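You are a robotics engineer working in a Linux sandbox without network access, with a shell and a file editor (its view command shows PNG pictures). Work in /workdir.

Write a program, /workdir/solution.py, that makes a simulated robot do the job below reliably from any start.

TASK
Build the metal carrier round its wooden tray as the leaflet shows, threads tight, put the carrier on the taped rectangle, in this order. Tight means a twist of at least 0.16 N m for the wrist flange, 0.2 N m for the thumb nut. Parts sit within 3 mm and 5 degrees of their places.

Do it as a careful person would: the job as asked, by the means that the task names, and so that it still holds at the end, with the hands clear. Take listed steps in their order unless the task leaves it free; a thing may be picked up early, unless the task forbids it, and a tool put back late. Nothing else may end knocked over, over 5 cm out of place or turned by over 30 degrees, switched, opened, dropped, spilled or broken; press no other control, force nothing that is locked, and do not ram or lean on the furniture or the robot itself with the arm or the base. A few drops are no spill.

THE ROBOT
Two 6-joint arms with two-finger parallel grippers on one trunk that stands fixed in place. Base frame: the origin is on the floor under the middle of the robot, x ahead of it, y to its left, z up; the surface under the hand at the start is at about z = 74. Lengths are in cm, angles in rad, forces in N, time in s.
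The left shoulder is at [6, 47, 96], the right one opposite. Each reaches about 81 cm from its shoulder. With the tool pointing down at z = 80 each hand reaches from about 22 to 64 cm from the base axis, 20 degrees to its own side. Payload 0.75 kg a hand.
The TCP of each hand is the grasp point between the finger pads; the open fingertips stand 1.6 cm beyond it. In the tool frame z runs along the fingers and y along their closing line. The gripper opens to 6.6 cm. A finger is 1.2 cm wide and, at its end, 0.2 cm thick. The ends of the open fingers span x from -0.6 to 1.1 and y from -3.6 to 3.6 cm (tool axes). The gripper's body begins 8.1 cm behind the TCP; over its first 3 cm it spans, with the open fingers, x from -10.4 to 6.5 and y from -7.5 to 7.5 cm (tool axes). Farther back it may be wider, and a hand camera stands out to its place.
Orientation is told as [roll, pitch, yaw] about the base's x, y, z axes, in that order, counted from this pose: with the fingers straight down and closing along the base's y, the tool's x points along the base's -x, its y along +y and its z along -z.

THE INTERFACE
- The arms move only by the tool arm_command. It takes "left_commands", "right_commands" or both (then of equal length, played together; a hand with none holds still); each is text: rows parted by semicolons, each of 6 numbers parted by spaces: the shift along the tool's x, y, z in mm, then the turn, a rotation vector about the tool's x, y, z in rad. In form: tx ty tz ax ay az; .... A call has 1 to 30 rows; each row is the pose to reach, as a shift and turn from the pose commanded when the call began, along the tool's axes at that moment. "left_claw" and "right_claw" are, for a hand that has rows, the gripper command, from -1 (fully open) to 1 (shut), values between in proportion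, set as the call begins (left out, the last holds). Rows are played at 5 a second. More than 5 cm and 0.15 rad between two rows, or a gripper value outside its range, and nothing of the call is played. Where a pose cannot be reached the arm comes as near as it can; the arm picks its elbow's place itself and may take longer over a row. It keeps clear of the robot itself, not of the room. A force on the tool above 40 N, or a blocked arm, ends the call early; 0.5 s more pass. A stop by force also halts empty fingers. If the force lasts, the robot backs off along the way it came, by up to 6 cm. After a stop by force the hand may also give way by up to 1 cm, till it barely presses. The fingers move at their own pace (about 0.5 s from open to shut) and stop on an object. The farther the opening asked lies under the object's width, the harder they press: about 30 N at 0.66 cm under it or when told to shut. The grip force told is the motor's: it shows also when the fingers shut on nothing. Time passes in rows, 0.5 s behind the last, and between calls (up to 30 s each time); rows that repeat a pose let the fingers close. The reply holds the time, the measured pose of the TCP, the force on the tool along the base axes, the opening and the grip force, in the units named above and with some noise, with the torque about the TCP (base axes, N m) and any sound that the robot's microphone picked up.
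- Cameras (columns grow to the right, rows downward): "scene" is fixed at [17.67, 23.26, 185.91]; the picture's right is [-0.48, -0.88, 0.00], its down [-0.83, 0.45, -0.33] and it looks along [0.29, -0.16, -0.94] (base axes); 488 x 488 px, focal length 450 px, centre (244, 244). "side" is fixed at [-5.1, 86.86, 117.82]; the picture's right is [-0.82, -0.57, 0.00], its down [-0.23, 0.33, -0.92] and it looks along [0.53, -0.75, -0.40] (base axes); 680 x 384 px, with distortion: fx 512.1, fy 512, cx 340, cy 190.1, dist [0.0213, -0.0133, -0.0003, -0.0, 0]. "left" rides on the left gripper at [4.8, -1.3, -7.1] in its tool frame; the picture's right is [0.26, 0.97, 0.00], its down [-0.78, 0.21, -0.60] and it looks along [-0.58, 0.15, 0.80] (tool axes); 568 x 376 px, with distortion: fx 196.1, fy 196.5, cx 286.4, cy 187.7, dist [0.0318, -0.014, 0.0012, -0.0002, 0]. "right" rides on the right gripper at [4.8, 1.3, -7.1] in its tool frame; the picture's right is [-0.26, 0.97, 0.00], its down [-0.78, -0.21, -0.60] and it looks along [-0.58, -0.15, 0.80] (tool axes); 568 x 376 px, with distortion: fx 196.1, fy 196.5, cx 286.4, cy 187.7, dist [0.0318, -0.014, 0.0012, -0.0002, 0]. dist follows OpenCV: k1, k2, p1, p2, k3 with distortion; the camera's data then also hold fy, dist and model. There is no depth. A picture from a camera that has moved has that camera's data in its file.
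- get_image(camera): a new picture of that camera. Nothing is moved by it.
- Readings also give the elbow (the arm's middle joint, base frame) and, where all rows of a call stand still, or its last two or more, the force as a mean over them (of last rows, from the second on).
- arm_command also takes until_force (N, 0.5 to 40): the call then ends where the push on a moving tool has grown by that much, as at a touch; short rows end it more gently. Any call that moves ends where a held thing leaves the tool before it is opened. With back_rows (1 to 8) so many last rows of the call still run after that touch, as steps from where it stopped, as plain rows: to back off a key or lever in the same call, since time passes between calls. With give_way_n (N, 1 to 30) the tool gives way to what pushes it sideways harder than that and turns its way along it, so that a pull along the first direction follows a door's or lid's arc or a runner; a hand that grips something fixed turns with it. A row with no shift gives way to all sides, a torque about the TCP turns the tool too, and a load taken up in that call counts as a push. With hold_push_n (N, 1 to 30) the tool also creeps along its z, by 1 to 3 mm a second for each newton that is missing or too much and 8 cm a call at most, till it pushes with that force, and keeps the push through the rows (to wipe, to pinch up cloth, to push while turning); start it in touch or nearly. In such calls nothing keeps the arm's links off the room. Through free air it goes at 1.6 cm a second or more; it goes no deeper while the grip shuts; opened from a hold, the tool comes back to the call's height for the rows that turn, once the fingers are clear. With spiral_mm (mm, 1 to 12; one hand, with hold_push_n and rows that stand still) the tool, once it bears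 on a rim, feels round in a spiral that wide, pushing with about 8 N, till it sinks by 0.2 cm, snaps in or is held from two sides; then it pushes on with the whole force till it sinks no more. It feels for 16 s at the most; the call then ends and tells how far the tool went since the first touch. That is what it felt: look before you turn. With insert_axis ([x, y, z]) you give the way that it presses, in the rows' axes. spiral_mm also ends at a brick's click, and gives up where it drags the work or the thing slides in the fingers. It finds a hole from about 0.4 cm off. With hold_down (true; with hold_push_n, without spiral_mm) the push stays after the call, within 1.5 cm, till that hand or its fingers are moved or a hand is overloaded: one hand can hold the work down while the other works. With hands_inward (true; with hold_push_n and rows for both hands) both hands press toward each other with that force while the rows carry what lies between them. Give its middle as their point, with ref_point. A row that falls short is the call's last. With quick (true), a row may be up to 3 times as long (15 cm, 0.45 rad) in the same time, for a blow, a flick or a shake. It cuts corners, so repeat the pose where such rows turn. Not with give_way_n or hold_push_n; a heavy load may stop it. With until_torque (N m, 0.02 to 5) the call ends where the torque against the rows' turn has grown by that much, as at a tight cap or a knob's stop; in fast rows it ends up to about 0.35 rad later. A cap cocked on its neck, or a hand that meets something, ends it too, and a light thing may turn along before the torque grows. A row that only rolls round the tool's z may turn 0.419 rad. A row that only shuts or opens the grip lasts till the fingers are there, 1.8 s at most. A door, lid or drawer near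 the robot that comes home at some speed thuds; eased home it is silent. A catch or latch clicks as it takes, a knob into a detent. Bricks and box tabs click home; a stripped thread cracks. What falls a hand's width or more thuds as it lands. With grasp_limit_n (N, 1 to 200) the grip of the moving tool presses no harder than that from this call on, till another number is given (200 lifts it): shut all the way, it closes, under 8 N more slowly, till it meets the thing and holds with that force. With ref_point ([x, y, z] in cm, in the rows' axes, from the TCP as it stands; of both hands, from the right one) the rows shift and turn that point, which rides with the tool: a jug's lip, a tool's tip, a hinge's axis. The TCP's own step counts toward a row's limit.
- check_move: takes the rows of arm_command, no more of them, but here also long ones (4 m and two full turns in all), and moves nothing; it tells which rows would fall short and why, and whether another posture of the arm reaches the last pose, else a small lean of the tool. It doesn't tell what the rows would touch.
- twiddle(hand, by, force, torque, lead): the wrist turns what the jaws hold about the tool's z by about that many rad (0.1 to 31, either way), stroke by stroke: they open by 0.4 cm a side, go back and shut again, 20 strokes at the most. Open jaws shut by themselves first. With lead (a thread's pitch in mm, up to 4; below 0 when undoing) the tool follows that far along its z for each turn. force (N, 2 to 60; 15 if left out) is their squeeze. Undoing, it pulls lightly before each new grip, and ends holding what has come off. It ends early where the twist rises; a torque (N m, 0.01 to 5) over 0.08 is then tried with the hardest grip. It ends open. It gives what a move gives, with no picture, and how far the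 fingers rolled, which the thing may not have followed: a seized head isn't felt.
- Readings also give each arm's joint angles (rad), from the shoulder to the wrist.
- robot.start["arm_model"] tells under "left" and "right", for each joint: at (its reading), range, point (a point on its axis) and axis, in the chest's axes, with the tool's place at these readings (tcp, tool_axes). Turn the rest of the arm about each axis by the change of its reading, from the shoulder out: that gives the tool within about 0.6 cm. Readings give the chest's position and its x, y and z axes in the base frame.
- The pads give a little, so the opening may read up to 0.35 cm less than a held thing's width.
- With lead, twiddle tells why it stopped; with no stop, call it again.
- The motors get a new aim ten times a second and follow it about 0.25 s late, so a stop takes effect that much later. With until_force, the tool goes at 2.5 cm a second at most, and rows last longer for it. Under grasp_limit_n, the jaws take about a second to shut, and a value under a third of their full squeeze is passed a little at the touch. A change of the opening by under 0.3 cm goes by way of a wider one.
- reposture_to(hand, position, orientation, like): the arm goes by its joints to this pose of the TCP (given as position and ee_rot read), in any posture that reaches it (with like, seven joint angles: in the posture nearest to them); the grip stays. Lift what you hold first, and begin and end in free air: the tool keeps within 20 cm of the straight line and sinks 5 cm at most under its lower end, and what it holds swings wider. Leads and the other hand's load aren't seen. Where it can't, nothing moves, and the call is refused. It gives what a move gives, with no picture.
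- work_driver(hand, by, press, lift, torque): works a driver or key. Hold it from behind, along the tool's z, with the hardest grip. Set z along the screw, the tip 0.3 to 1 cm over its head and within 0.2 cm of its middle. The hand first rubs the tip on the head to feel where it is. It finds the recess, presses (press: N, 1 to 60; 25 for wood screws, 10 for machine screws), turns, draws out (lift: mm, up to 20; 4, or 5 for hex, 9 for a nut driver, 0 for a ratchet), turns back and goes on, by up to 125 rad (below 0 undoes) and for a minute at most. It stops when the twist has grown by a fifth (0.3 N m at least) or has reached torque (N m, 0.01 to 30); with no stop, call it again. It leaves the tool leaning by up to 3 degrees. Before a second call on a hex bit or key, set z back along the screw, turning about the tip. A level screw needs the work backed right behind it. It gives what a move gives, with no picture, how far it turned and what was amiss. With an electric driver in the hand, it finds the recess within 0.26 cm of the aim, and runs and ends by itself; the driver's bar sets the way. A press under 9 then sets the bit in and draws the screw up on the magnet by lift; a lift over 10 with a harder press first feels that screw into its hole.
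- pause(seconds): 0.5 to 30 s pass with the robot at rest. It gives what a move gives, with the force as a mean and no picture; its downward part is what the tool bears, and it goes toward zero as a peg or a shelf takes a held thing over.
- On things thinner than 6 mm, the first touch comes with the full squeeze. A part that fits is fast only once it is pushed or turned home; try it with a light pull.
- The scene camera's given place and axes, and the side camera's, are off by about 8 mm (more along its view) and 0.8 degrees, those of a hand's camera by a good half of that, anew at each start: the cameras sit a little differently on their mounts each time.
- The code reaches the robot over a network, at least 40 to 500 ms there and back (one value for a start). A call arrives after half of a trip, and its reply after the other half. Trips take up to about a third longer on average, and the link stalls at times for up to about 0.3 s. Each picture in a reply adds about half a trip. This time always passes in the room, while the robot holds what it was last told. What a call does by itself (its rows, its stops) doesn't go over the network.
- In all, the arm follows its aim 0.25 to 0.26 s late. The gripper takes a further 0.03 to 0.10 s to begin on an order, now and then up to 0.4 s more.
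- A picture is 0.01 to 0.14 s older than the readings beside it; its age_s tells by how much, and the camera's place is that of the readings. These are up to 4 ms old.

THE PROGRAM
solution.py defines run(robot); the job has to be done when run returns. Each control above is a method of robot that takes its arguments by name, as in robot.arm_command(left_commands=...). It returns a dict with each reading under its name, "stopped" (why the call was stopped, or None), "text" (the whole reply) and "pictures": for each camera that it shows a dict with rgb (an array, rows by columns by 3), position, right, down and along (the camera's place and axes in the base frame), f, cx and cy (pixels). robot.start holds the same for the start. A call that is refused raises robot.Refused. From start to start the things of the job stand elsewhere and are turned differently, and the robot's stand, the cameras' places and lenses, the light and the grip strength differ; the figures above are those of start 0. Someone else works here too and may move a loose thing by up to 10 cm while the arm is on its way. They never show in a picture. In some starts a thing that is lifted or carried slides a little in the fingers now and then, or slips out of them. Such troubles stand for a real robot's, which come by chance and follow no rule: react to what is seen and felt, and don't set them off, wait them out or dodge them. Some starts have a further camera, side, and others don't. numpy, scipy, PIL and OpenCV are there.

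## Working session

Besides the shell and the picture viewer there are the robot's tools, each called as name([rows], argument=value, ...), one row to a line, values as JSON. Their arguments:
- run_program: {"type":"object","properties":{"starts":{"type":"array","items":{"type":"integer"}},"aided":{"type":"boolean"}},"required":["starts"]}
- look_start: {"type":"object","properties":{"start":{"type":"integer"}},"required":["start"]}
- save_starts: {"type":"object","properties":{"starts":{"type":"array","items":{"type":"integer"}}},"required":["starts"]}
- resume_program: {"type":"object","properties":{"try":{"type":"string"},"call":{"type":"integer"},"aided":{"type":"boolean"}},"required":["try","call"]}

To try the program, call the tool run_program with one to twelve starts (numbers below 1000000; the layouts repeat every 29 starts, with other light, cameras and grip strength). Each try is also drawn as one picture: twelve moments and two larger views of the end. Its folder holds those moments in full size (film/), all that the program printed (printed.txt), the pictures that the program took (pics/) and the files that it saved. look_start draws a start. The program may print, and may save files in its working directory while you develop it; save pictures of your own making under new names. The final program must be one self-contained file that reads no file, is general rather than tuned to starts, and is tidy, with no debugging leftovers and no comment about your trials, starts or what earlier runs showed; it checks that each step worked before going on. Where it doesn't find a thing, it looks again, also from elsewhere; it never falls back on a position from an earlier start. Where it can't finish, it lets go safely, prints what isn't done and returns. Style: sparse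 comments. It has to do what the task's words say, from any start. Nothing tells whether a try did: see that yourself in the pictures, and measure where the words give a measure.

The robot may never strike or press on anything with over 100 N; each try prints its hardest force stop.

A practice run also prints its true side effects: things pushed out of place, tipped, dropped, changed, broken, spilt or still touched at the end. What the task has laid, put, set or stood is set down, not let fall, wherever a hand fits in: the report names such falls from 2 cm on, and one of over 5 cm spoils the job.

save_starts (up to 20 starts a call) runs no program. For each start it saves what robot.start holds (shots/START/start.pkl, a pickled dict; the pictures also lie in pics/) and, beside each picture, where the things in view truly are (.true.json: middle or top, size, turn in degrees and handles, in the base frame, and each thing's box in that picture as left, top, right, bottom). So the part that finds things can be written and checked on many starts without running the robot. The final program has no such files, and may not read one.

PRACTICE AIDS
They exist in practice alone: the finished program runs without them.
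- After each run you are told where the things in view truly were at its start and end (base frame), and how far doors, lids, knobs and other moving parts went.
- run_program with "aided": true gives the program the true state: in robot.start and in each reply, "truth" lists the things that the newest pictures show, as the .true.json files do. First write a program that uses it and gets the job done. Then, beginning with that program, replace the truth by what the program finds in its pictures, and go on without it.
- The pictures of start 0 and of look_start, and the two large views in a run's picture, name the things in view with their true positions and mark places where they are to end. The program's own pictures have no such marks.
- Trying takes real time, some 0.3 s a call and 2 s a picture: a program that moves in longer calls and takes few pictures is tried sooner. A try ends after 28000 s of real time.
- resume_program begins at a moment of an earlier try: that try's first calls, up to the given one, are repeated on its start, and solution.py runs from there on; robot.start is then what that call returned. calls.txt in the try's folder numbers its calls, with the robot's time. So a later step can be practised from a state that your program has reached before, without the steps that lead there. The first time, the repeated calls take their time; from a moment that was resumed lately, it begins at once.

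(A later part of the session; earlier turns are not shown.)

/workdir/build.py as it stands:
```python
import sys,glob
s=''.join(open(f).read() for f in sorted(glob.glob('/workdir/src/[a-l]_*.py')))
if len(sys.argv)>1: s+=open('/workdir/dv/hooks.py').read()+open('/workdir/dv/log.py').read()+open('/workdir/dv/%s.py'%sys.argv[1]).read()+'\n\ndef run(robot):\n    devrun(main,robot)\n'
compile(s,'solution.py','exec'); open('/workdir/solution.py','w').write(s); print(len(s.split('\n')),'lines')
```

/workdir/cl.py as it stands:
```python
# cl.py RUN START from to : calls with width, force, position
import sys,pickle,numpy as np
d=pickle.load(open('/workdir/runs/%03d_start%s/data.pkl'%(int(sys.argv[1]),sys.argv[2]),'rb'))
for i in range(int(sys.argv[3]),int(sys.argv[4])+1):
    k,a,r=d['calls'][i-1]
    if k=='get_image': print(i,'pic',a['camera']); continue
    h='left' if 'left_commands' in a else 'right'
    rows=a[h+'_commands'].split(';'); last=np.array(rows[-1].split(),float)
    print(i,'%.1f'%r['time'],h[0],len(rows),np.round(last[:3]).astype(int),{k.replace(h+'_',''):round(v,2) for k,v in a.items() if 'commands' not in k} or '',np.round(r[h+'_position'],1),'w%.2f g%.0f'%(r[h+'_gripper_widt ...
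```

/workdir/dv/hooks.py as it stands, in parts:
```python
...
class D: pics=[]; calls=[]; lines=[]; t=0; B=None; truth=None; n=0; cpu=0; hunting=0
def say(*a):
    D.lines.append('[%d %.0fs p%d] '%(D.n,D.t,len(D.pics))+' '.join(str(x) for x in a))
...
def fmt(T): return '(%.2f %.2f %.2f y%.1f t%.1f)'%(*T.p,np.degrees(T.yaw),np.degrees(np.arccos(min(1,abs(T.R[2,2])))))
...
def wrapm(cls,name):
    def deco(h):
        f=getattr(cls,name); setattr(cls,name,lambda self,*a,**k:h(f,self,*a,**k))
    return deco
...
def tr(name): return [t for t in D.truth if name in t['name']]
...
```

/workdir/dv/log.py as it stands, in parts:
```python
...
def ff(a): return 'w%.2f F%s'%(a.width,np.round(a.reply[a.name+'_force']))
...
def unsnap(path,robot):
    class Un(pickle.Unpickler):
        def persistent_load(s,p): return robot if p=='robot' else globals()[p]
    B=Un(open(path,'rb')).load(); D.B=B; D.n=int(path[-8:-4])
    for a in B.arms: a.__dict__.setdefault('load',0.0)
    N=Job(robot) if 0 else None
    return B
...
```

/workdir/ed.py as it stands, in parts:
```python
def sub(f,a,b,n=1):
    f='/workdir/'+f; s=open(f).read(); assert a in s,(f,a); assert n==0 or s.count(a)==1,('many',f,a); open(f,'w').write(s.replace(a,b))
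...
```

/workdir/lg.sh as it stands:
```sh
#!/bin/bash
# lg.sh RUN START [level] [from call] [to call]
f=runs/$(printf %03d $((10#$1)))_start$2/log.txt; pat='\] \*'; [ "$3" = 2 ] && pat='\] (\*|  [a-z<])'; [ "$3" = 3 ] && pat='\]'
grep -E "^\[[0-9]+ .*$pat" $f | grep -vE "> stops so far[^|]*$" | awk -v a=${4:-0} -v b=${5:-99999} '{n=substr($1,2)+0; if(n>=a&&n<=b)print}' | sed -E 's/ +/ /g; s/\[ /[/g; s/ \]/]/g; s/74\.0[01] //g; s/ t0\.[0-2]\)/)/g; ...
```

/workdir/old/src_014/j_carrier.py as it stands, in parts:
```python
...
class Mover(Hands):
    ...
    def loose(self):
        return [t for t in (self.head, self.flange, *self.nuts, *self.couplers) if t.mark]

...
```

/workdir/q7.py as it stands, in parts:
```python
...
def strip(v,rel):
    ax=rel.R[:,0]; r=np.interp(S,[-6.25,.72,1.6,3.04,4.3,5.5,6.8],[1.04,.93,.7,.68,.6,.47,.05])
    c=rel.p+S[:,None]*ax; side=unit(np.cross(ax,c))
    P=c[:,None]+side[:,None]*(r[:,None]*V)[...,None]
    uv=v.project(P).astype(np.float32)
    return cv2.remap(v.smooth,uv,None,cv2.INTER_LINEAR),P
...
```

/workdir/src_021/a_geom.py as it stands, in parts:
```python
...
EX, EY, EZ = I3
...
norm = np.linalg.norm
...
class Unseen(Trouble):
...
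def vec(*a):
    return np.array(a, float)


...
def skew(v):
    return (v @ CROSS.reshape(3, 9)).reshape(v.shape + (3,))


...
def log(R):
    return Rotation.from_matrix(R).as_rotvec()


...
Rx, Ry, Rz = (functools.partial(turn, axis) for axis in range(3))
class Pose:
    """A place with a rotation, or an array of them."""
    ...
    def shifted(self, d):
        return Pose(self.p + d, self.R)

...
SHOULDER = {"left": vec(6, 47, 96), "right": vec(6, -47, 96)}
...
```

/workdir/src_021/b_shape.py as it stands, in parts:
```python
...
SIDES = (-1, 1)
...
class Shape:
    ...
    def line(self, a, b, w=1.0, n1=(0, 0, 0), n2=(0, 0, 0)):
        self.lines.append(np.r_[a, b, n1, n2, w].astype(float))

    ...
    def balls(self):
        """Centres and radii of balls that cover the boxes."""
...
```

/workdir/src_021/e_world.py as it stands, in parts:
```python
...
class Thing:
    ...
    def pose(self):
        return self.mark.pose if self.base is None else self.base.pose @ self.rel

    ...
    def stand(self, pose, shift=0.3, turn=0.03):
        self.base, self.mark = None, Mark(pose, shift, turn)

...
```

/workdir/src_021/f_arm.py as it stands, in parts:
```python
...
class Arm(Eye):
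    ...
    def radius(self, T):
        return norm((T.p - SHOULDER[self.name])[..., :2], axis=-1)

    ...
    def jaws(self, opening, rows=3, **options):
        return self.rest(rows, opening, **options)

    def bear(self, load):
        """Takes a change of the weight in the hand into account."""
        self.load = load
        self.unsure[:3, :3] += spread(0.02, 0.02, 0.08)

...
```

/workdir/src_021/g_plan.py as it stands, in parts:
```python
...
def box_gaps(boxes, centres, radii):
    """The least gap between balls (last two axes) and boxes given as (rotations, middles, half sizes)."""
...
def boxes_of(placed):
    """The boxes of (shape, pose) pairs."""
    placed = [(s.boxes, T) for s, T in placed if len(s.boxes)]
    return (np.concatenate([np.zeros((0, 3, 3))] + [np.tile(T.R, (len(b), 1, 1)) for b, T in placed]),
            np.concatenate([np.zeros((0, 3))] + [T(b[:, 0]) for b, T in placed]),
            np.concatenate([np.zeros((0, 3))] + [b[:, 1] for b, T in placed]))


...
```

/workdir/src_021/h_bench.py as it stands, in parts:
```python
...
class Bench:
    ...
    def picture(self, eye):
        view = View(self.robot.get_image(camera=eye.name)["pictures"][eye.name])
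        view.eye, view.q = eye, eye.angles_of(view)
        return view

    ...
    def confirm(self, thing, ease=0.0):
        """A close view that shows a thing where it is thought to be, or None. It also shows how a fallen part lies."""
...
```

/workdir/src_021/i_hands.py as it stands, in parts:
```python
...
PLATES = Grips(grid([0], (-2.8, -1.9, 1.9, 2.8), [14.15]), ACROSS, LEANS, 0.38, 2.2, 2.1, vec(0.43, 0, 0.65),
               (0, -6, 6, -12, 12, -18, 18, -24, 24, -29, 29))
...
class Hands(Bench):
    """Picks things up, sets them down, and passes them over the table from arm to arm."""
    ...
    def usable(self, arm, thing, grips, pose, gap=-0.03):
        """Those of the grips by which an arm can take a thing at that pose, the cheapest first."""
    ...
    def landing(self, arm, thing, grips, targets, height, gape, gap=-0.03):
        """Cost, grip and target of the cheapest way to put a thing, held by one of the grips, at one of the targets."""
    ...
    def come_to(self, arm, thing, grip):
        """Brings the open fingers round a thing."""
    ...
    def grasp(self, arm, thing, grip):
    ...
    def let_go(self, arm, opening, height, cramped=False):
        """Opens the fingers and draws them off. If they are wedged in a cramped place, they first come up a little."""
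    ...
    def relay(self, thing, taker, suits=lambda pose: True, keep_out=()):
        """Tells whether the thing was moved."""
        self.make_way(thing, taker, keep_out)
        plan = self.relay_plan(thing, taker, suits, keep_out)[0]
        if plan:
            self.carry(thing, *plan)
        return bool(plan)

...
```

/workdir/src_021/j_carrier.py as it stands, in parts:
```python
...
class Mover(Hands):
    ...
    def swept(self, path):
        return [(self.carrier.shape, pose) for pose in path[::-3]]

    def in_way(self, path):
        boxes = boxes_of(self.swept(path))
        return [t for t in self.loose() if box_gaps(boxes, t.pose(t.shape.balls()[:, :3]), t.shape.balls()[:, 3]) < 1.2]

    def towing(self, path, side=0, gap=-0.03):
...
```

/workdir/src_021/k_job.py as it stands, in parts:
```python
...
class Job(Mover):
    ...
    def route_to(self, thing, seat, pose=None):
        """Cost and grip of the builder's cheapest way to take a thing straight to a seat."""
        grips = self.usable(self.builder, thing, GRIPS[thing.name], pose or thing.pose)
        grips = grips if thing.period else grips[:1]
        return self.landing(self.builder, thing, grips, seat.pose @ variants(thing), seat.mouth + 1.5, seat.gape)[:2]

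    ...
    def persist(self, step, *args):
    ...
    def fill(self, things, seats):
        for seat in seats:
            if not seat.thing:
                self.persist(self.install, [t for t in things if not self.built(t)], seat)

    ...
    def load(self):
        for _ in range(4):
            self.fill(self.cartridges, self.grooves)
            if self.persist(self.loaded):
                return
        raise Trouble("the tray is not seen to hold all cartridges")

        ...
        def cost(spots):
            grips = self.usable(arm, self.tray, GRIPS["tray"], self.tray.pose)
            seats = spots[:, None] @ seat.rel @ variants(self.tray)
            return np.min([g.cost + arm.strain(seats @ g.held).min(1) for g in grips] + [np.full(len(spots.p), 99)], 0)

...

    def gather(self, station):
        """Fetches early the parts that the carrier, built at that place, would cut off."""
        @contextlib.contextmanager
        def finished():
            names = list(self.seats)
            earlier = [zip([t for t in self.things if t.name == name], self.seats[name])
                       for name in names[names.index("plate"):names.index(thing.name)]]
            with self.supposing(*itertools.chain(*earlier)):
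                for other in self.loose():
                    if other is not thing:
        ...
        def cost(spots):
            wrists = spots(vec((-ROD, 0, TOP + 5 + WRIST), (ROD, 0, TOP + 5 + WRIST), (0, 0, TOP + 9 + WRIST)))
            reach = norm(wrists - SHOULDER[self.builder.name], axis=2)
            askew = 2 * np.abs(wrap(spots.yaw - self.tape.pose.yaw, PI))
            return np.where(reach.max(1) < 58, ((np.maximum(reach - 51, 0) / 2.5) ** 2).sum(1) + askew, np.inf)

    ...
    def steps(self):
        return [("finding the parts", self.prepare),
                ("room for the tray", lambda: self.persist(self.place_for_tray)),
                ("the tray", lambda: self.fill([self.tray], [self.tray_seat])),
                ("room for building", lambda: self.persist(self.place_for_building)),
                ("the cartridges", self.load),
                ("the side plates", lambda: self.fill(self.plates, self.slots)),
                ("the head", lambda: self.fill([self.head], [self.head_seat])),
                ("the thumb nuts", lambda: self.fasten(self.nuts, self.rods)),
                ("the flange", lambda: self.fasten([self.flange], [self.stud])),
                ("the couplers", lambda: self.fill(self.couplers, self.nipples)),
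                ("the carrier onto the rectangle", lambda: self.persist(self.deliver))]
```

```bash
cd /workdir && cat > q18.py <<'EOF'
import glob,re,pickle,numpy as np,sys
np.set_printoptions(precision=2,suppress=True,linewidth=200)
for run in ['017_start19','021_start52','021_start59','017_start30','018_start58','020_start80','018_start63','015_start4']:
    f='runs/%s/log.txt'%run; d=pickle.load(open(f[:-7]+'data.pkl','rb'))['calls']
    for l in open(f):
        m=re.match(r'\[(\d+) .*\* take left plate \(([-\d.]+) ([-\d.]+) \S+ y([-\d.]+).*lean(-?\d+) skew(-?\d+) cost([\d.]+)',l)
        if not m or not int(m[6]): continue
        n=int(m[1]); seq=d[n:n+24]
        k=next((i for i,(c,a,r) in enumerate(seq) if c=='arm_command' and a.get('left_claw')==1),None)
        if k is None: continue
        j=next((i for i in range(k,len(seq)) if seq[i][0]=='get_image'),None)
        print(run,l.strip()[-70:])
        for c,a,r in seq[k-1:j]:
            if c=='arm_command': print('   ',np.array(a['left_commands'].split(';')[-1].split(),float)[:3].round(0),np.array(r['left_position']),'w%.2f g%.0f'%(r['left_gripper_width'],r['left_finger_force']),np.round(r['left_force']),np.array(r['left_moment']),np.array(r['left_joint angles'])[[1,3,5]])
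EOF
python q18.py
```

```text
017_start19 take left plate (58.51 17.91 75.00 y160.6 t0.0) lean-15 skew12 cost9.3
    [ 6.  3. 18.] [58.53 19.56 90.26] w2.32 g0 [-6.  2.  3.] [ 0.1   0.06 -0.02] [0.77 0.95 1.23]
    [ -5.   3. -13.] [58.46 19.58 90.23] w0.50 g13 [16. -6.  3.] [ 0.12  0.46 -0.09] [0.77 0.95 1.23]
    [-18.  12. -53.] [58.28 19.84 92.69] w0.52 g13 [  5.  -1. -14.] [-0.04 -0.05  0.04] [0.77 0.86 1.34]
    [ 11. -10.  26.] [58.31 19.85 92.69] w0.32 g33 [ 8. -2. -2.] [-0.1  -0.07  0.03] [0.77 0.86 1.33]
017_start19 ake left plate (63.19 16.28 75.00 y160.8 t0.0) lean-15 skew29 cost14.3
    [  9. -10.  32.] [66.01 18.02 89.96] w2.25 g0 [-21.   9.  -1.] [-0.1  -0.17  0.05] [0.87 0.85 0.91]
    [ -2.   7. -10.] [65.98 17.98 89.99] w1.17 g11 [-1.  0.  0.] [-0.05  0.2   0.07] [0.87 0.85 0.92]
    [-1.  0. -0.] [66.03 17.99 89.99] w1.16 g11 [16. -6.  3.] [ 0.38  0.44 -0.05] [0.87 0.85 0.91]
    [-18.  34. -49.] [66.01 18.05 93.72] w0.36 g13 [ 6. -2. -8.] [ 0.05 -0.1   0.05] [0.85 0.77 1.  ]
    [  6. -12.  14.] [65.98 18.11 93.53] w0.35 g33 [-12.   4.  -6.] [-0.11 -0.09  0.08] [0.85 0.78 1.  ]
021_start52 take left plate (60.12 19.88 75.00 y161.4 t0.0) lean0 skew-18 cost10.3
    [-1.  4. 33.] [60.79 22.27 89.87] w2.30 g0 [-15.   7.   1.] [0.25 0.27 0.03] [0.73 1.03 1.07]
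    [  1.  -2. -12.] [60.75 22.32 89.79] w0.72 g26 [14. -7.  5.] [0.25 0.4  0.01] [0.73 1.03 1.06]
    [-0.  1.  1.] [60.73 22.31 89.79] w0.71 g25 [12. -5.  4.] [ 0.31  0.51 -0.01] [0.73 1.03 1.06]
    [ -1. -20. -55.] [60.45 22.41 92.86] w0.57 g13 [  3.  -1. -11.] [ 0.12 -0.2   0.  ] [0.7  0.97 1.17]
    [-0. 11. 21.] [60.38 22.41 92.78] w0.32 g32 [11. -5.  0.] [0.35 0.47 0.01] [0.7  0.97 1.17]
021_start59 ke left plate (70.86 40.89 75.00 y148.1 t0.0) lean-30 skew-18 cost11.6
    [-3. -4. -3.] [69.58 38.8  90.49] w2.24 g0 [-10.   2.  -4.] [0.03 0.01 0.04] [0.83 0.93 1.01]
    [2. 2. 1.] [69.63 38.85 90.49] w0.68 g22 [20. -6.  3.] [0.14 0.63 0.24] [0.83 0.93 1.  ]
    [-1. -0.  0.] [69.63 38.85 90.5 ] w0.68 g23 [ 4. -1.  0.] [0.13 0.07 0.  ] [0.83 0.93 1.  ]
    [-32. -17. -47.] [69.56 38.79 94.37] w0.40 g12 [ -2.  -0. -10.] [ 0.   -0.24 -0.14] [0.8  0.85 1.1 ]
    [ 9.  5. 12.] [69.58 38.75 94.5 ] w0.31 g33 [-13.   4.  -6.] [ 0.   -0.23 -0.13] [0.8  0.84 1.1 ]
017_start30 take left plate (70.79 40.96 75.00 y148.1 t0.0) lean30 skew18 cost11.3
    [-12.   1.  18.] [69.29 38.39 90.01] w2.24 g0 [-16.   4.   2.] [0.04 0.32 0.19] [0.83 0.94 1.01]
    [ 8.  2. -9.] [69.26 38.44 90.02] w0.64 g27 [ 6. -3.  0.] [0.14 0.57 0.24] [0.83 0.94 1.01]
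    [ 0. -0. -0.] [69.25 38.43 90.02] w0.64 g26 [-3.  1. -0.] [ 0.15  0.04 -0.06] [0.83 0.93 1.02]
    [ 31.  17. -47.] [69.22 38.45 93.74] w0.38 g10 [-0.  1. -8.] [ 0.02 -0.24 -0.13] [0.81 0.84 1.12]
    [-9. -5. 13.] [69.23 38.4  93.81] w0.34 g33 [-7.  2. -5.] [ 0.01 -0.17 -0.1 ] [0.81 0.84 1.12]
018_start58  take left plate (64.59 38.92 75.00 y159.1 t0.0) lean15 skew12 cost8.3
    [-7.  0. 20.] [64.09 35.17 89.87] w2.24 g0 [ 5. -1.  5.] [0.06 0.36 0.1 ] [0.74 1.01 1.15]
    [  6.   4. -13.] [64.07 35.16 89.87] w0.50 g14 [ 7. -2.  1.] [0.16 0.22 0.03] [0.74 1.01 1.15]
    [ 18.  12. -53.] [63.95 35.21 93.56] w0.39 g11 [ -2.   0. -10.] [-0.08 -0.28 -0.11] [0.71 0.94 1.24]
    [-5. -6. 14.] [63.95 35.25 93.38] w0.33 g33 [17. -5.  2.] [0.02 0.4  0.07] [0.72 0.95 1.24]
020_start80  take left plate (68.25 43.92 75.00 y16.5 t0.0) lean30 skew-12 cost9.8
    [ 7. -1. -9.] [67.57 46.22 89.75] w2.23 g0 [ 7.  2. -0.] [ 0.03  0.12 -0.07] [0.84 0.89 1.19]
    [-1. -0.  0.] [67.71 46.26 89.77] w0.47 g13 [9. 1. 0.] [-0.04  0.07  0.01] [0.84 0.89 1.18]
    [ 29. -15. -49.] [67.74 46.34 93.6 ] w0.37 g12 [ -4.  -0. -10.] [-0.01 -0.23  0.12] [0.82 0.81 1.27]
    [-8.  4. 13.] [67.79 46.38 93.66] w0.36 g32 [-6. -1. -5.] [ 0.   -0.24  0.09] [0.82 0.81 1.26]
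018_start63 * take left plate (64.77 44.40 75.00 y2.7 t0.0) lean-15 skew12 cost8.6
    [ -3.   6. -15.] [64.09 46.81 90.44] w2.23 g0 [ 2.  0. -2.] [-0.05  0.   -0.02] [0.75 0.99 1.25]
    [-0. -1.  1.] [64.07 46.81 90.4 ] w0.48 g14 [16.  2.  3.] [ 0.04  0.38 -0.1 ] [0.75 0.99 1.24]
    [-19.  11. -52.] [63.84 46.81 94.15] w0.36 g13 [-0.  0. -9.] [-0.01 -0.3   0.08] [0.72 0.93 1.34]
    [ 5. -6. 14.] [63.82 46.81 94.26] w0.34 g32 [11.  1. -1.] [-0.09  0.28 -0.12] [0.72 0.92 1.34]
015_start4 * take left plate (65.10 44.13 75.00 y11.5 t0.0) lean30 skew-6 cost7.5
    [ 1. -1. -1.] [63.94 46.72 89.61] w2.22 g0 [-12.  -2.  -5.] [ 0.   -0.33  0.16] [0.81 0.96 1.31]
    [-1.  1.  2.] [63.97 46.74 89.76] w0.38 g14 [3. 2. 0.] [ 0.02  0.31 -0.12] [0.81 0.95 1.32]
    [ 29.  -5. -49.] [63.74 46.73 93.46] w0.37 g14 [-2. -1. -9.] [ 0.02 -0.26  0.18] [0.77 0.9  1.4 ]
    [-7.  4. 13.] [63.55 46.77 92.92] w0.34 g33 [17.  4. -1.] [-0.11  0.18 -0.06] [0.77 0.92 1.38]
```

```bash
cd /workdir && cat dv/e7.py; ls runs/021_start52/snap* runs/017_start19/snap*; grep -n "take left plate" runs/017_start19/log.txt runs/018_start*/log.txt runs/020_start19/log.txt runs/019_start19/log.txt 2>/dev/null | grep "start19" | cut -c1-160; sed -n 1,60p dv/hooks.py; grep -n "UPPER\|WRIST\b" src/e_world.py | head -5; sed -n 236,240p runs/021_start52/calls.txt | cut -c1-200
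```

```text
def rec(B,trouble,f=Job.recover):
    D.cpu+=1
    if D.cpu>4: say('* TROUBLE',trouble); raise RuntimeError('stop')
    f(B,trouble)
Job.recover=rec
def probe(B,seat,aside,n,way=1,dz=0):
    arm=B.builder; say('* probe',aside,way,dz); grip=B.poise(seat,-1.,aside)
    if dz: arm.settle(arm.pose.shifted(dz*EZ),height=.08)
    arm.jaws(0,5)
    for k in range(n):
        if arm.width>1.5 and abs(arm.twist)<.75: arm.roll(way*.04,.015,4,aside)
    B.let_go(arm,seat.gape,grip.above+1)
def main(robot):
    B=reseat(unsnap('/workdir/runs/009_start33/snap0475.pkl',robot)); B.left.load=.3
    for a in B.arms: a.snapped=False
    try:
        B.fasten(B.nuts,B.rods); snap(B)
        probe(B,B.rods[1],.43,10); probe(B,B.rods[1],.25,8); probe(B,B.rods[1],.43,8,1,.35); probe(B,B.rods[1],.43,7,-1); probe(B,B.rods[1],.43,10)
        B.fasten([B.flange],[B.stud]); snap(B)
        probe(B,B.stud,.43,12); probe(B,B.stud,.43,6,-1)
        B.fill(B.couplers,B.nipples[:1])
    finally: snap(B)
runs/017_start19/snap0041.pkl
runs/017_start19/snap0129.pkl
runs/017_start19/snap0162.pkl
runs/017_start19/snap0198.pkl
runs/017_start19/snap0323.pkl
runs/017_start19/snap0400.pkl
runs/017_start19/snap0477.pkl
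runs/017_start19/snap0713.pkl
runs/017_start19/snap0781.pkl
runs/017_start19/snap0853.pkl
runs/017_start19/snap0905.pkl
runs/021_start52/snap0041.pkl
runs/021_start52/snap0072.pkl
runs/021_start52/snap0089.pkl
runs/021_start52/snap0189.pkl
runs/021_start52/snap0237.pkl
runs/021_start52/snap0255.pkl
runs/021_start52/snap0262.pkl
runs/021_start52/snap0275.pkl
runs/021_start52/snap0315.pkl
runs/021_start52/snap0422.pkl
runs/017_start19/log.txt:375:[323 561s p92] * take left plate (58.51 17.91 75.00 y160.6 t0.0) lean-15 skew12 cost9.3
runs/017_start19/log.txt:424:[364 618s p104] * take left plate (63.19 16.28 75.00 y160.8 t0.0) lean-15 skew29 cost14.3


# ======== development hooks
import pickle, time, traceback, copy
np.set_printoptions(precision=3, suppress=True, linewidth=200)
class D: pics=[]; calls=[]; lines=[]; t=0; B=None; truth=None; n=0; cpu=0; hunting=0
def say(*a):
    D.lines.append('[%d %.0fs p%d] '%(D.n,D.t,len(D.pics))+' '.join(str(x) for x in a))
def PP(T): return None if T is None else (np.array(T.p),np.array(T.R))
def fmt(T): return '(%.2f %.2f %.2f y%.1f t%.1f)'%(*T.p,np.degrees(T.yaw),np.degrees(np.arccos(min(1,abs(T.R[2,2])))))
class Proxy:
    def __init__(s,r): s._r=r; s.start=r.start; s.Refused=r.Refused; D.truth=r.start.get('truth')
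    def __getattr__(s,k):
        f=getattr(s._r,k)
        def g(**a):
            D.n+=1
            try: r=f(**a)
            except Exception as e: say('REFUSED',k,str(e)[:300]); raise
            D.t=r.get('time',D.t)
            if r.get('truth'): D.truth=r['truth']
            D.calls.append((k,{x:y for x,y in a.items()},{x:y for x,y in r.items() if x not in('pictures','arm_model')}))
            if k=='get_image': D.last=dict(r['pictures'][a['camera']]); D.last['truth']=r.get('truth')
            else:
                keys=('time:','left_','right_','chest','left joints','right joints')
                extra=[l for l in r['text'].split('\n') if l and not l.startswith(keys)]
                if extra: say('  <%s>'%k,' | '.join(extra)[:500])
            return r
        return g
def state(B): return [(t.name,PP(t.pose)) if t.known else (t.name,None) for t in B.things]
def wrapm(cls,name):
    def deco(h):
        f=getattr(cls,name); setattr(cls,name,lambda self,*a,**k:h(f,self,*a,**k))
    return deco
@wrapm(Bench,'picture')
def _(f,B,eye):
    v=f(B,eye); D.B=B; p=D.last; p.update(cam=eye.name,q=v.q.copy(),width=getattr(eye,'width',0),n=D.n,t=D.t,fits=[],x=eye.x.copy(),mount=PP(eye.mount),state=state(B))
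    p['rgb']=cv2.imencode('.png',p['rgb'])[1]; v.rec=p; v.i=len(D.pics); D.pics.append(p); return v
@wrapm(Bench,'fit')
def _(f,B,view,thing,pose,cov,whole=False):
    r=f(B,view,thing,pose,cov,whole)
    if not D.hunting:
        d=r.pose.minus(pose)
        view.rec['fits'].append(dict(i=B.things.index(thing),rel=PP(r.rel),guess=PP(pose),share=r.share,tint=r.tint,part=r.part,info=getattr(r,'info',None),held=thing.base is view.eye))
        say('   fit pic',view.i,view.eye.name,thing.name,'sh%.2f ti%.2f pa%.2f off%.1f'%(r.share,r.tint,r.part,getattr(r,'off',0)),'d',np.round(d[:3],2),np.round(np.degrees(d[3:]),1))
    return r
@wrapm(Bench,'hunt')
def _(f,B,view,thing,*a,**k):
    D.hunting=1; r=f(B,view,thing,*a,**k); D.hunting=0; s=B.sightings[-1] if B.sightings else None
    say('  hunt',view.i,view.eye.name,thing.name,(fmt(thing.pose),'tilt%.1f'%thing.tilt,'sh%.2f'%s.share) if r else 'NO',k); return r
def dump():
    B=D.B
    out=dict(pics=D.pics,calls=D.calls)
    if B:
        out['x']={e.name:e.x for e in B.arms+[B.scene]}; out['state']=state(B)
        ids={}
        out['sight']=[dict(eye=s.eye.name,q=s.q,mark=None if s.mark is None else ids.setdefault(id(s.mark),len(ids)),pose=s.mark and PP(s.mark.pose),rel=PP(s.rel),W=s.weight,miss=s.miss) for s in B.sightings]
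        for a in B.arms: say(a.name,'x',np.round(np.degrees(a.x[:6]),2),np.round(a.x[6:9],2),np.round(np.degrees(a.x[9:]),2),'stick',np.round(a.stick*1000,1))
    pickle.dump(out,open('data.pkl','wb')); open('log.txt','w').write('\n'.join(D.lines)+'\n')
def tr(name): return [t for t in D.truth if name in t['name']]
def devrun(main,robot):
236 438.0 s arm_command
237 438.1 s get_image
238 441.4 s arm_command
239 441.5 s get_image
240 443.1 s arm_command
```

```bash
cd /workdir && cat > dv/e12.py <<'EOF'
def pl(B,tag):
    B.picture(B.left); a=B.left
    say('*',tag,'w%.2f g%.0f'%(a.width,a.squeeze),np.round(a.pose.p,2),[(t['centre'],t['tilt']) for t in tr('plate')])
def trial(B,limit,out,drift,lift,back=True):
    arm=B.left; thing=min(B.plates,key=lambda t:norm(t.pose.p-SHOULDER['left']))
    grip=B.route_to(thing,B.slots[0])[1]; say('* trial',limit,out,drift,lift,'skew %.0f'%np.degrees(grip.skew))
    B.come_to(arm,thing,grip); pl(B,'round')
    n=thing.pose.R[:,0]*np.sign(thing.pose.R[:,0]@(thing.pose.p-SHOULDER['left']))
    arm.jaws(0,8,grasp_limit_n=limit); pl(B,'shut'); p0=arm.pose
    if out: arm.line(arm.pose.shifted(out*n),.3,free=False); pl(B,'out')
    arm.bear(thing.weight)
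    arm.line(arm.pose.shifted(lift*EZ+drift*n),.5,free=False); pl(B,'lifted')
    if back:
        arm.bear(0); arm.line(p0.shifted(-.1*EZ),.4,free=False); pl(B,'down')
        B.let_go(arm,grip.gape,grip.above+1); pl(B,'open')
def main(robot):
    B=unsnap('/workdir/runs/021_start52/snap0237.pkl',robot)
    trial(B,13,0,0,1.2)
    trial(B,13,.5,.2,1.2)
    trial(B,7,0,0,1.2)
    trial(B,7,.5,.2,1.2)
    trial(B,13,.9,0,1.2)
    trial(B,9,.6,.3,3.8,False)
EOF
python build.py e12
```

```text
3169 lines
```

resume_program(try="021_start52", call=237, aided=true)

```text
start 52: the program ran to its end; ended at 574 s after 103 calls; force stops 0; side effects: fr plate0 is still touched; picture: runs/022_start52/film.png
truly, at the start (base frame, cm): carrier middle [45.6, -6.2, 82.9], turned -89.0 degrees; short wooden tray middle [37.9, 18.7, 75.1], turned -80.0 degrees; inert cartridge middle [31.3, 37.4, 75.4], turned 9.0 degrees; inert cartridge middle [34.7, 37.8, 75.4], turned 9.0 degrees; inert cartridge middle [38.1, 38.1, 75.4], turned 9.0 degrees; inert cartridge middle [41.5, 38.5, 75.4], turned 9.0 degrees; inert cartridge middle [44.9, 38.8, 75.4], turned 9.0 degrees; pierced side plate middle [60.4, 20.3, 82.5], turned -18.0 degrees; pierced side plate middle [65.1, 18.7, 82.5], turned -18.0 degrees; air cylinder head middle [47.3, -38.9, 76.3], turned -106.0 degrees; thumb nut middle [30.7, -18.5, 74.7], turned -150.0 degrees; thumb nut middle [32.3, -32.8, 74.7], turned 5.0 degrees; wrist flange middle [63.6, -20.2, 75.8], turned -66.0 degrees; blue air coupler middle [60.9, -10.2, 75.4], turned 149.0 degrees; blue air coupler middle [64.7, 43.0, 75.4], turned 82.0 degrees; taped rectangle top [42.5, -38.5, 74.0], turned -90.0 degrees
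truly, at the end (base frame, cm): carrier middle [37.9, 15.7, 82.9], turned -118.0 degrees; short wooden tray middle [38.5, 15.2, 75.5], turned 62.0 degrees; inert cartridge middle [38.7, 15.1, 75.7], turned -14.0 degrees; inert cartridge middle [32.7, 18.3, 75.7], turned -26.0 degrees; inert cartridge middle [41.7, 13.6, 75.7], turned 152.0 degrees; inert cartridge middle [35.4, 16.9, 75.7], turned 158.0 degrees; inert cartridge middle [44.2, 12.1, 75.7], turned -26.0 degrees; pierced side plate middle [65.8, 21.4, 84.8], turned -16.0 degrees; pierced side plate middle [71.1, 19.4, 84.5], turned -15.0 degrees; air cylinder head middle [47.3, -38.9, 76.3], turned -106.0 degrees; thumb nut middle [30.7, -18.5, 74.7], turned -150.0 degrees; thumb nut middle [32.3, -32.8, 74.7], turned 5.0 degrees; wrist flange middle [63.6, -20.2, 75.8], turned -66.0 degrees; blue air coupler middle [60.9, -10.2, 75.4], turned 149.0 degrees; blue air coupler middle [64.7, 43.0, 75.4], turned 82.0 degrees; taped rectangle top [42.5, -38.5, 74.0], turned -90.0 degrees
[340 574s p42] real 195 cpu 4
```

```bash
cd /workdir; grep '\] \* ' runs/022_start52/log.txt | cut -c1-170
```

```text
[237 0s p0] * trial 13 0 0 1.2 skew -18
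[244 447s p2] * round w2.31 g0 [60.6  22.29 89.81] [([60.4, 20.3, 82.5], 0), ([65.1, 18.7, 82.5], 0)]
[246 449s p3] * shut w0.64 g22 [60.59 22.27 89.84] [([60.8, 20.1, 82.5], 4), ([66.2, 18.4, 82.5], 2)]
[248 451s p4] * lifted w0.59 g13 [60.35 22.4  90.14] [([60.8, 20.3, 82.7], 5), ([65.6, 18.8, 82.8], 5)]
[250 453s p5] * down w0.62 g15 [60.68 22.36 89.83] [([60.9, 20.2, 82.5], 3), ([65.6, 18.7, 82.5], 3)]
[254 458s p6] * open w2.27 g0 [60.54 22.44 92.91] [([60.9, 20.2, 82.5], 3), ([65.6, 18.7, 82.5], 3)]
[254 458s p6] * trial 13 0.5 0.2 1.2 skew -18
[259 464s p8] * round w2.27 g0 [60.77 22.3  89.69] [([60.9, 20.2, 82.5], 3), ([65.6, 18.7, 82.5], 3)]
[261 466s p9] * shut w0.69 g23 [60.79 22.31 89.71] [([61.1, 20.1, 82.5], 4), ([66.6, 18.3, 82.5], 2)]
[263 468s p10] * out w0.68 g23 [61.07 22.2  89.72] [([61.4, 20.0, 82.5], 4), ([66.5, 18.3, 82.5], 0)]
[265 470s p11] * lifted w0.59 g13 [61.   22.25 90.4 ] [([61.8, 20.1, 83.1], 8), ([66.7, 18.5, 83.5], 6)]
[267 473s p12] * down w0.57 g14 [60.82 22.44 89.82] [([61.6, 20.1, 82.6], 8), ([66.5, 18.5, 82.9], 6)]
[271 478s p13] * open w2.21 g0 [60.75 22.48 92.93] [([61.8, 20.0, 82.5], 3), ([67.3, 18.4, 82.5], 3)]
[271 478s p13] * trial 7 0 0 1.2 skew 12
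[278 490s p16] * round w2.21 g0 [61.58 21.57 90.01] [([61.8, 20.0, 82.5], 3), ([67.3, 18.4, 82.5], 3)]
[280 492s p17] * shut w0.62 g7 [61.61 21.6  89.95] [([61.9, 20.0, 82.5], 3), ([67.3, 18.4, 82.5], 3)]
[282 495s p18] * lifted w0.50 g9 [61.55 21.7  91.28] [([62.2, 20.4, 82.7], 4), ([67.7, 18.6, 82.5], 3)]
[284 498s p19] * down w0.62 g10 [61.91 21.7  90.6 ] [([62.3, 20.3, 82.5], 2), ([67.6, 18.5, 82.5], 3)]
[288 503s p20] * open w2.20 g0 [61.99 21.76 94.2 ] [([62.3, 20.5, 82.5], 3), ([67.6, 18.5, 82.5], 3)]
[288 503s p20] * trial 7 0.5 0.2 1.2 skew -18
[295 514s p23] * round w2.20 g0 [62.14 22.51 89.79] [([62.3, 20.5, 82.5], 3), ([67.6, 18.5, 82.5], 3)]
[297 518s p24] * shut w0.66 g26 [62.16 22.46 89.92] [([62.6, 20.3, 82.5], 4), ([67.7, 18.4, 82.5], 0)]
[299 520s p25] * out w0.66 g26 [62.47 22.31 89.93] [([62.9, 20.2, 82.5], 4), ([67.9, 18.3, 82.5], 0)]
[301 522s p26] * lifted w0.71 g7 [62.57 22.21 91.15] [([62.9, 20.3, 83.6], 3), ([68.0, 18.6, 82.5], 0)]
[303 525s p27] * down w0.71 g7 [62.3  22.47 90.32] [([62.8, 20.5, 82.8], 4), ([68.0, 18.6, 82.5], 0)]
[307 530s p28] * open w2.19 g0 [62.23 22.37 93.48] [([63.4, 20.6, 82.5], 0), ([68.0, 18.6, 82.5], 0)]
[307 530s p28] * trial 13 0.9 0 1.2 skew -18
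[314 538s p31] * round w2.19 g0 [63.58 22.46 89.72] [([63.4, 20.6, 82.5], 0), ([68.0, 18.6, 82.5], 0)]
[316 541s p32] * shut w0.77 g12 [63.57 22.5  89.68] [([63.4, 20.5, 82.5], 0), ([68.0, 18.6, 82.5], 0)]
[318 544s p33] * out w0.75 g12 [64.32 22.2  89.7 ] [([64.1, 20.3, 82.5], 0), ([68.7, 18.3, 82.5], 0)]
[320 547s p34] * lifted w0.52 g15 [64.33 22.18 91.16] [([64.9, 20.2, 83.8], 7), ([69.6, 18.2, 84.0], 6)]
[322 551s p35] * down w0.53 g14 [63.61 22.55 89.93] [([64.3, 20.4, 82.7], 7), ([69.0, 18.4, 82.8], 6)]
[326 556s p36] * open w2.26 g0 [63.55 22.5  92.9 ] [([64.6, 20.4, 82.5], 3), ([69.9, 18.2, 82.5], 3)]
[326 556s p36] * trial 9 0.6 0.3 3.8 skew -24
[334 565s p39] * round w2.26 g0 [64.34 22.43 89.75] [([64.6, 20.4, 82.5], 3), ([69.9, 18.2, 82.5], 3)]
[336 568s p40] * shut w0.96 g15 [64.31 22.49 89.72] [([64.6, 20.3, 82.5], 3), ([69.9, 18.2, 82.5], 3)]
[338 570s p41] * out w0.94 g14 [64.82 22.33 89.71] [([65.2, 20.1, 82.5], 3), ([70.5, 17.9, 82.5], 3)]
[340 574s p42] * lifted w0.81 g12 [64.95 22.18 92.69] [([65.8, 21.4, 84.8], 12), ([71.1, 19.4, 84.5], 12)]
```

```bash
cd /workdir && grep -n "def stand" -A8 src/e_world.py; grep -n "^SIDES\|SIDES =" src/*.py; grep -n "in_way" src/*.py | cut -c1-170; cat > p_.py <<'EOF'
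from ed import *
sub('src/j_carrier.py','''    def in_way(self, path):
        boxes = boxes_of(self.swept(path))
        return [t for t in self.loose() if box_gaps(boxes, t.pose(t.shape.balls()[:, :3]), t.shape.balls()[:, 3]) < 1.2]
''','''    def touched(self, shapes):
        boxes = boxes_of(shapes)
        return [t for t in self.loose() if box_gaps(boxes, t.pose(t.shape.balls()[:, :3]), t.shape.balls()[:, 3]) < 1.2]

    def in_way(self, path):
        return self.touched(self.swept(path))
''')
sub('src/k_job.py','''    def gather(self, station):
''','''    def turn_rack(self):
        """Turns the rack a little if its nearer plate cannot be taken squarely. Taken askew, it jams and lifts the rack."""
        arm, rack = self.builder, self.rack
        rack.origin = rack.origin or rack.pose
        plate = min(self.plates, key=lambda t: arm.radius(t.pose))
        grips, targets = self.usable(arm, plate, PLATES, plate.pose), rack.origin @ plate.home @ Pose(R=Rz(0.33 * vec(*SIDES)))
        _, grip, k = self.landing(arm, plate, grips, targets, grips.above + 1, grips.gape)
        if grip and grips.skew[0]:
            goal = targets[k] @ plate.home.inv
            for thing in self.touched([(rack.shape, goal)]):
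                self.relay(thing, arm, keep_out=[(rack.shape, goal)])
            self.grasp(arm, plate, grip)
            arm.line(targets[k] @ grip.held, 0.4, free=False)
            arm.jaws(0, 4, grasp_limit_n=200)
            rack.stand(goal, 0.5, 0.08)
            self.let_go(arm, grip.gape, grip.above + 1)
            if not self.confirm(rack):
                raise Unseen(rack)

    def gather(self, station):
''')
sub('src/k_job.py','''                ("room for building",''','''                ("room at the rack", lambda: self.persist(self.turn_rack)),
                ("room for building",''')
EOF
python p_.py; cat >> dv/log.py <<'EOF'
@wrapm(Job,'turn_rack')
def _(f,B):
    a=B.rack.pose; n=D.n; f(B)
    if D.n>n: say('* turned rack',fmt(a),'->',fmt(B.rack.pose),[(t['centre'],t['yaw'],t['tilt']) for t in tr('plate')])
EOF
cat > dv/e12.py <<'EOF'
def main(robot):
    B=unsnap('/workdir/runs/021_start52/snap0237.pkl',robot)
    lg=Hands.let_go
    def let_go(B,arm,*a):
        B.picture(arm); say('* before let_go',ff(arm),[(t['centre'],t['yaw'],t['tilt']) for t in tr('plate')]); lg(B,arm,*a)
    Hands.let_go=let_go
    B.turn_rack()
    for t in B.plates: say('* routes',[(round(B.route_to(t,s)[0],1)) for s in B.slots])
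    B.fill(B.plates,B.slots)
EOF
python dry.py 19 23 1 8; python build.py e12
```

```text
46:    def stand(self, pose, shift=0.3, turn=0.03):
47-        self.base, self.mark = None, Mark(pose, shift, turn)
48-
49-    def ride(self, base, rel, play):
50-        self.base, self.rel, self.home, self.play, self.mark = base, rel, rel, play, None
51-
52-    def tip(self, tilt):
53-        if self.side:
54-            self.tilt, self.shape, self.period = tilt, tipped(self.upright, tilt)[1], 2 * PI * (0 < tilt < PI)
src/b_shape.py:6:SIDES = (-1, 1)
src/j_carrier.py:52:        return min(paths, key=lambda path: len(path.p) + 25 * len(self.in_way(path)), default=None)
src/j_carrier.py:57:    def in_way(self, path):
src/j_carrier.py:136:            blocking = self.in_way(path)
src/j_carrier.py:150:            if self.berth(path).min() > min(0.8, self.berth(path[:1])[0] - 0.2) and not self.in_way(path[6:]):
src/j_carrier.py:172:                        for thing in self.in_way(spots[i][None]):
23 cpu 16 t 771 maxs 58.6 | L:tray/15(0) | L:plat/45s-18e2(12) | R:carr/15(1) | S2(40,15,-117) L:cart(0) L:cart(0) L:cart/-15(0) L:cart(0) L:cart(0) | L:plat/30(4) L:plat/30s-18e2(11) | R:head(0) L:head/-30(2) | R:nut(0) L:nut(2) R:nut(0) L:nut(2) | R:flan/-30(1) L:flan(1) | L:coup/-15(0) L:coup(0) R:coup/35(1) L:coup(1) | R:carr/15(2) |
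1 cpu 11 t 718 maxs 57.8 | L:tray/15(0) | L:flan/25(0) L:coup(0) L:carr/-15(1) | S2(44,23,65) L:cart(0) L:cart(0) L:cart/-15(0) L:cart(0) L:cart(0) | L:plat/30(3) L:plat/-30s-18e2(11) | R:head/15(0) L:head/-15(0) | R:nut/-15(0) L:nut(0) R:nut/15(0) L:nut(0) | L:flan(0) | L:coup(0) L:coup/-40(2) L:coup(0) | R:carr(1) |
19 cpu 29 t 910 maxs 58.1 | L:flan/-15(0) L:nut/-30(1) R:nut/-30(1) R:coup/-15(0) R:carr/15(1) | L:tray/30(1) | L:plat/30s-12e2(9) | R:head/48(13) L:coup(0) L:coup/-30(1) L:head(0) R:carr/15(2) | S2(39,9,37) L:cart(0) L:cart(0) L:cart/-15(0) L:cart(0) L:cart(0) | L:plat/-30(3) L:plat/30s-12e2(10) | L:head(0) | L:nut(0) R:nut/-30(1) L:nut/-30(1) L:nut(0) | L:flan(0) | L:coup(0) L:coup(0) | R:carr/30(3) |
8 cpu 12 t 711 maxs 57.8 | L:tray/-30(2) | L:carr(1) | S2(39,18,74) L:cart(0) L:cart(0) L:cart/-15(0) L:cart(0) L:cart(0) | L:plat(2) L:plats12e2(9) | R:head(0) L:head/-15(0) | L:nut/-30(1) L:nut(0) R:nut(0) L:nut(0) | L:flan(1) | L:coup/-30(1) L:coup(0) R:coup/25(0) L:coup(0) | R:carr/15(1) |
3182 lines
```

resume_program(try="021_start52", call=237, aided=true)

```text
start 52: the program ran to its end; ended at 609 s after 100 calls; force stops 0; side effects: none; picture: runs/023_start52/film.png
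truly, at the start (base frame, cm): carrier middle [45.6, -6.2, 82.9], turned -89.0 degrees; short wooden tray middle [37.9, 18.7, 75.1], turned -80.0 degrees; inert cartridge middle [31.3, 37.4, 75.4], turned 9.0 degrees; inert cartridge middle [34.7, 37.8, 75.4], turned 9.0 degrees; inert cartridge middle [38.1, 38.1, 75.4], turned 9.0 degrees; inert cartridge middle [41.5, 38.5, 75.4], turned 9.0 degrees; inert cartridge middle [44.9, 38.8, 75.4], turned 9.0 degrees; pierced side plate middle [60.4, 20.3, 82.5], turned -18.0 degrees; pierced side plate middle [65.1, 18.7, 82.5], turned -18.0 degrees; air cylinder head middle [47.3, -38.9, 76.3], turned -106.0 degrees; thumb nut middle [30.7, -18.5, 74.7], turned -150.0 degrees; thumb nut middle [32.3, -32.8, 74.7], turned 5.0 degrees; wrist flange middle [63.6, -20.2, 75.8], turned -66.0 degrees; blue air coupler middle [60.9, -10.2, 75.4], turned 149.0 degrees; blue air coupler middle [64.7, 43.0, 75.4], turned 82.0 degrees; taped rectangle top [42.5, -38.5, 74.0], turned -90.0 degrees
truly, at the end (base frame, cm): carrier middle [37.9, 15.6, 82.9], turned -118.0 degrees; short wooden tray middle [38.6, 15.2, 75.5], turned 61.0 degrees; inert cartridge middle [38.7, 15.1, 75.7], turned -14.0 degrees; inert cartridge middle [32.8, 18.3, 75.7], turned -26.0 degrees; inert cartridge middle [41.8, 13.5, 75.7], turned 152.0 degrees; inert cartridge middle [35.5, 16.9, 75.7], turned 158.0 degrees; inert cartridge middle [44.3, 12.1, 75.7], turned -26.0 degrees; pierced side plate middle [42.5, 22.4, 81.9], turned 62.0 degrees; pierced side plate middle [34.8, 8.2, 81.9], turned 62.0 degrees; air cylinder head middle [47.3, -38.9, 76.3], turned -106.0 degrees; thumb nut middle [30.7, -18.5, 74.7], turned -150.0 degrees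; thumb nut middle [32.3, -32.8, 74.7], turned 5.0 degrees; wrist flange middle [63.6, -20.2, 75.8], turned -66.0 degrees; blue air coupler middle [60.9, -10.2, 75.4], turned 149.0 degrees; blue air coupler middle [64.7, 43.0, 75.4], turned 82.0 degrees; taped rectangle top [42.5, -38.5, 74.0], turned -90.0 degrees
[337 608s p30] real 280 cpu 9
```

```bash
cd /workdir; W=190 ./lg.sh 023 52 2 | grep -v "sight\|aligned\|dipped\|watch" | cut -c1-190; python cl.py 023 52 1 16; grep "fit pic [0-5] " runs/023_start52/log.txt | cut -c1-130
```

```text
[246 457s p2] * before let_go w0.33 F[18. -3. 2.] [([60.3, 20.1, 82.5], -1.0, 1), ([65.4, 20.0, 82.5], -1.0, 0)]
[251 467s p3] * turned rack (62.49 19.09 y161.4) -> (62.62 19.88 73.99 y178.7) [([60.4, 20.1, 82.5], -1.0, 0), ([65.4, 20.0, 82.5], -1.0, 0)]
[251 467s p3] * routes [np.float64(12.9), np.float64(12.4)]
[251 467s p3] * routes [np.float64(6.1), np.float64(4.4)]
[251 467s p3] * take left plate (60.11 19.94 74.99 y178.9) lean30 skew0 cost5.3
[262 488s p5] taken w0.33 F[2. 0. -8.] inhand [-0.01 -0.00 -0.01|-0.1 -0.0 0.1] T[-16.71 21.56 8.5] y117 t0
[281 525s p11] lower True calls 3 [0.06 0.21 0.09|0.3 -0.0 -0.0] w0.33 F[-3. 1. 13.] T[-8.12 0.08 7.9] y-180 t0
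[284 525s p14] * before let_go w0.33 F[-3. 1. 13.] [([42.4, 22.4, 81.9], 62.0, 0), ([65.4, 20.0, 82.5], -1.0, 0)]
[292 540s p17] * installed plate [0.04 0.01 0.06|-0.1 -0.2 -0.0] T[-8.16 0.17 7.9] y-180 t0
[292 540s p17] * take left plate (65.12 19.91 75.00 y178.8) lean30 skew-18 cost12.1
[308 568s p19] taken w0.35 F[-6. 1. -5.] inhand [-0.48 0.05 -0.21|-0.3 -2.0 0.1] T[-18.05 23.23 12.4] y117 t17
[328 601s p25] lower True calls 3 [0.12 0.11 -0.01|0.2 -0.2 -0.2] w0.35 F[-2. 0. 8.] T[8.12 -0. 7.9] y-180 t0
[332 603s p28] * before let_go w0.35 F[0. -1. -5.] [([42.5, 22.4, 81.9], 62.0, 0), ([34.7, 8.1, 81.9], 62.0, 0)]
[337 608s p30] * installed plate [-0.03 0.14 -0.02|0.3 -0.0 -0.1] T[7.99 0.04 7.9] y-180 t0
1 444.2 l 26 [-172  -59   -9]  [59.5 22.2 92.3] w2.31 g0 [-17   3   1]  
2 pic left
3 445.9 l 3 [8 0 7]  [59.9 22.2 91.3] w2.31 g0 [-8  1  2]  
4 447.7 l 6 [12  0 17]  [60.4 22.  89.3] w2.31 g0 [-18   4   2]  
5 449.9 l 8 [-6  2 -9] {'grasp_limit_n': 13, 'claw': 1.0} [60.4 22.  89.1] w0.67 g16 [ 4 -1 -1]  
6 451.4 l 4 [ 1 -1  1]  [60.4 22.  89.1] w0.67 g16 [ 6  0 -1]  
7 455.8 l 19 [-12   2  -8]  [59.9 21.9 89.2] w0.39 g12 [16 -3 -4]  
8 457.3 l 4 [10 -2  9] {'grasp_limit_n': 200, 'claw': 1.0} [59.9 21.9 89.2] w0.33 g33 [18 -3  2]  
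9 pic left
10 458.6 l 2 [0 0 0]  [59.9 21.9 89.2] w0.33 g33 [ 9 -2  0]  
11 460.9 l 4 [0 0 0] {'grasp_limit_n': 200, 'claw': 0.33} [59.9 21.9 89.2] w2.23 g0 [11 -3  0]  
12 463.1 l 8 [-31   1 -34]  [59.8 22.  92.3] w2.23 g0 [ 2 -1 -6]  
13 467.0 l 16 [ 17 -39 -54]  [56.  26.9 95.7] w2.23 g0 [18 -6  1]  
14 pic left
15 474.3 l 30 [18 30 60]  [59.7 23.9 92.6] w2.23 g0 [-20   5  -3]  
16 476.1 l 6 [-1 -5  4]  [60.2 23.6 92.3] w2.23 g0 [-22   6  -3]  
[239 444s p1]    fit pic 0 left rack sh0.99 ti0.71 pa0.06 off0.7 d [ 0.09  0.17 -0.01] [ 0.  -0.   0.4]
[239 444s p1]    fit pic 0 left plate sh0.77 ti0.50 pa0.50 off1.1 d [-0.07  0.03 -0.05] [ 0.  -0.   0.5]
[251 467s p3]    fit pic 2 left rack sh0.84 ti0.86 pa0.99 off0.5 d [-0.   -0.01 -0.01] [ 0.   0.1 -1.6]
[254 476s p4]    fit pic 3 left rack sh0.94 ti1.00 pa0.16 off0.5 d [ 0.05 -0.09  0.  ] [-0.  -0.   0.3]
[254 476s p4]    fit pic 3 left plate sh0.85 ti0.50 pa0.84 off0.6 d [0.06 0.01 0.01] [ 0.  -0.2 -0. ]
[262 488s p5]    fit pic 4 left plate sh0.89 ti0.50 pa0.58 off0.6 d [0.03 0.11 0.05] [ 0.3 -0.1 -0.2]
[262 488s p5]    fit pic 4 left plate sh0.87 ti0.50 pa0.58 off1.2 d [0.02 0.13 0.55] [-0.9 -0.   0. ]
[268 508s p7]    fit pic 5 right carrier sh0.90 ti1.00 pa0.30 off2.4 d [0.44 0.05 0.04] [ 0.2 -0.1 -0.7]
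[268 508s p7]    fit pic 5 right plate sh0.91 ti0.50 pa0.65 off2.3 d [0.36 0.03 0.17] [ 0.2 -0.1  0.3]
[268 508s p7]    fit pic 5 right plate sh0.91 ti0.50 pa0.65 off2.1 d [0.36 0.04 0.77] [ 0.2 -0.   0.3]
```

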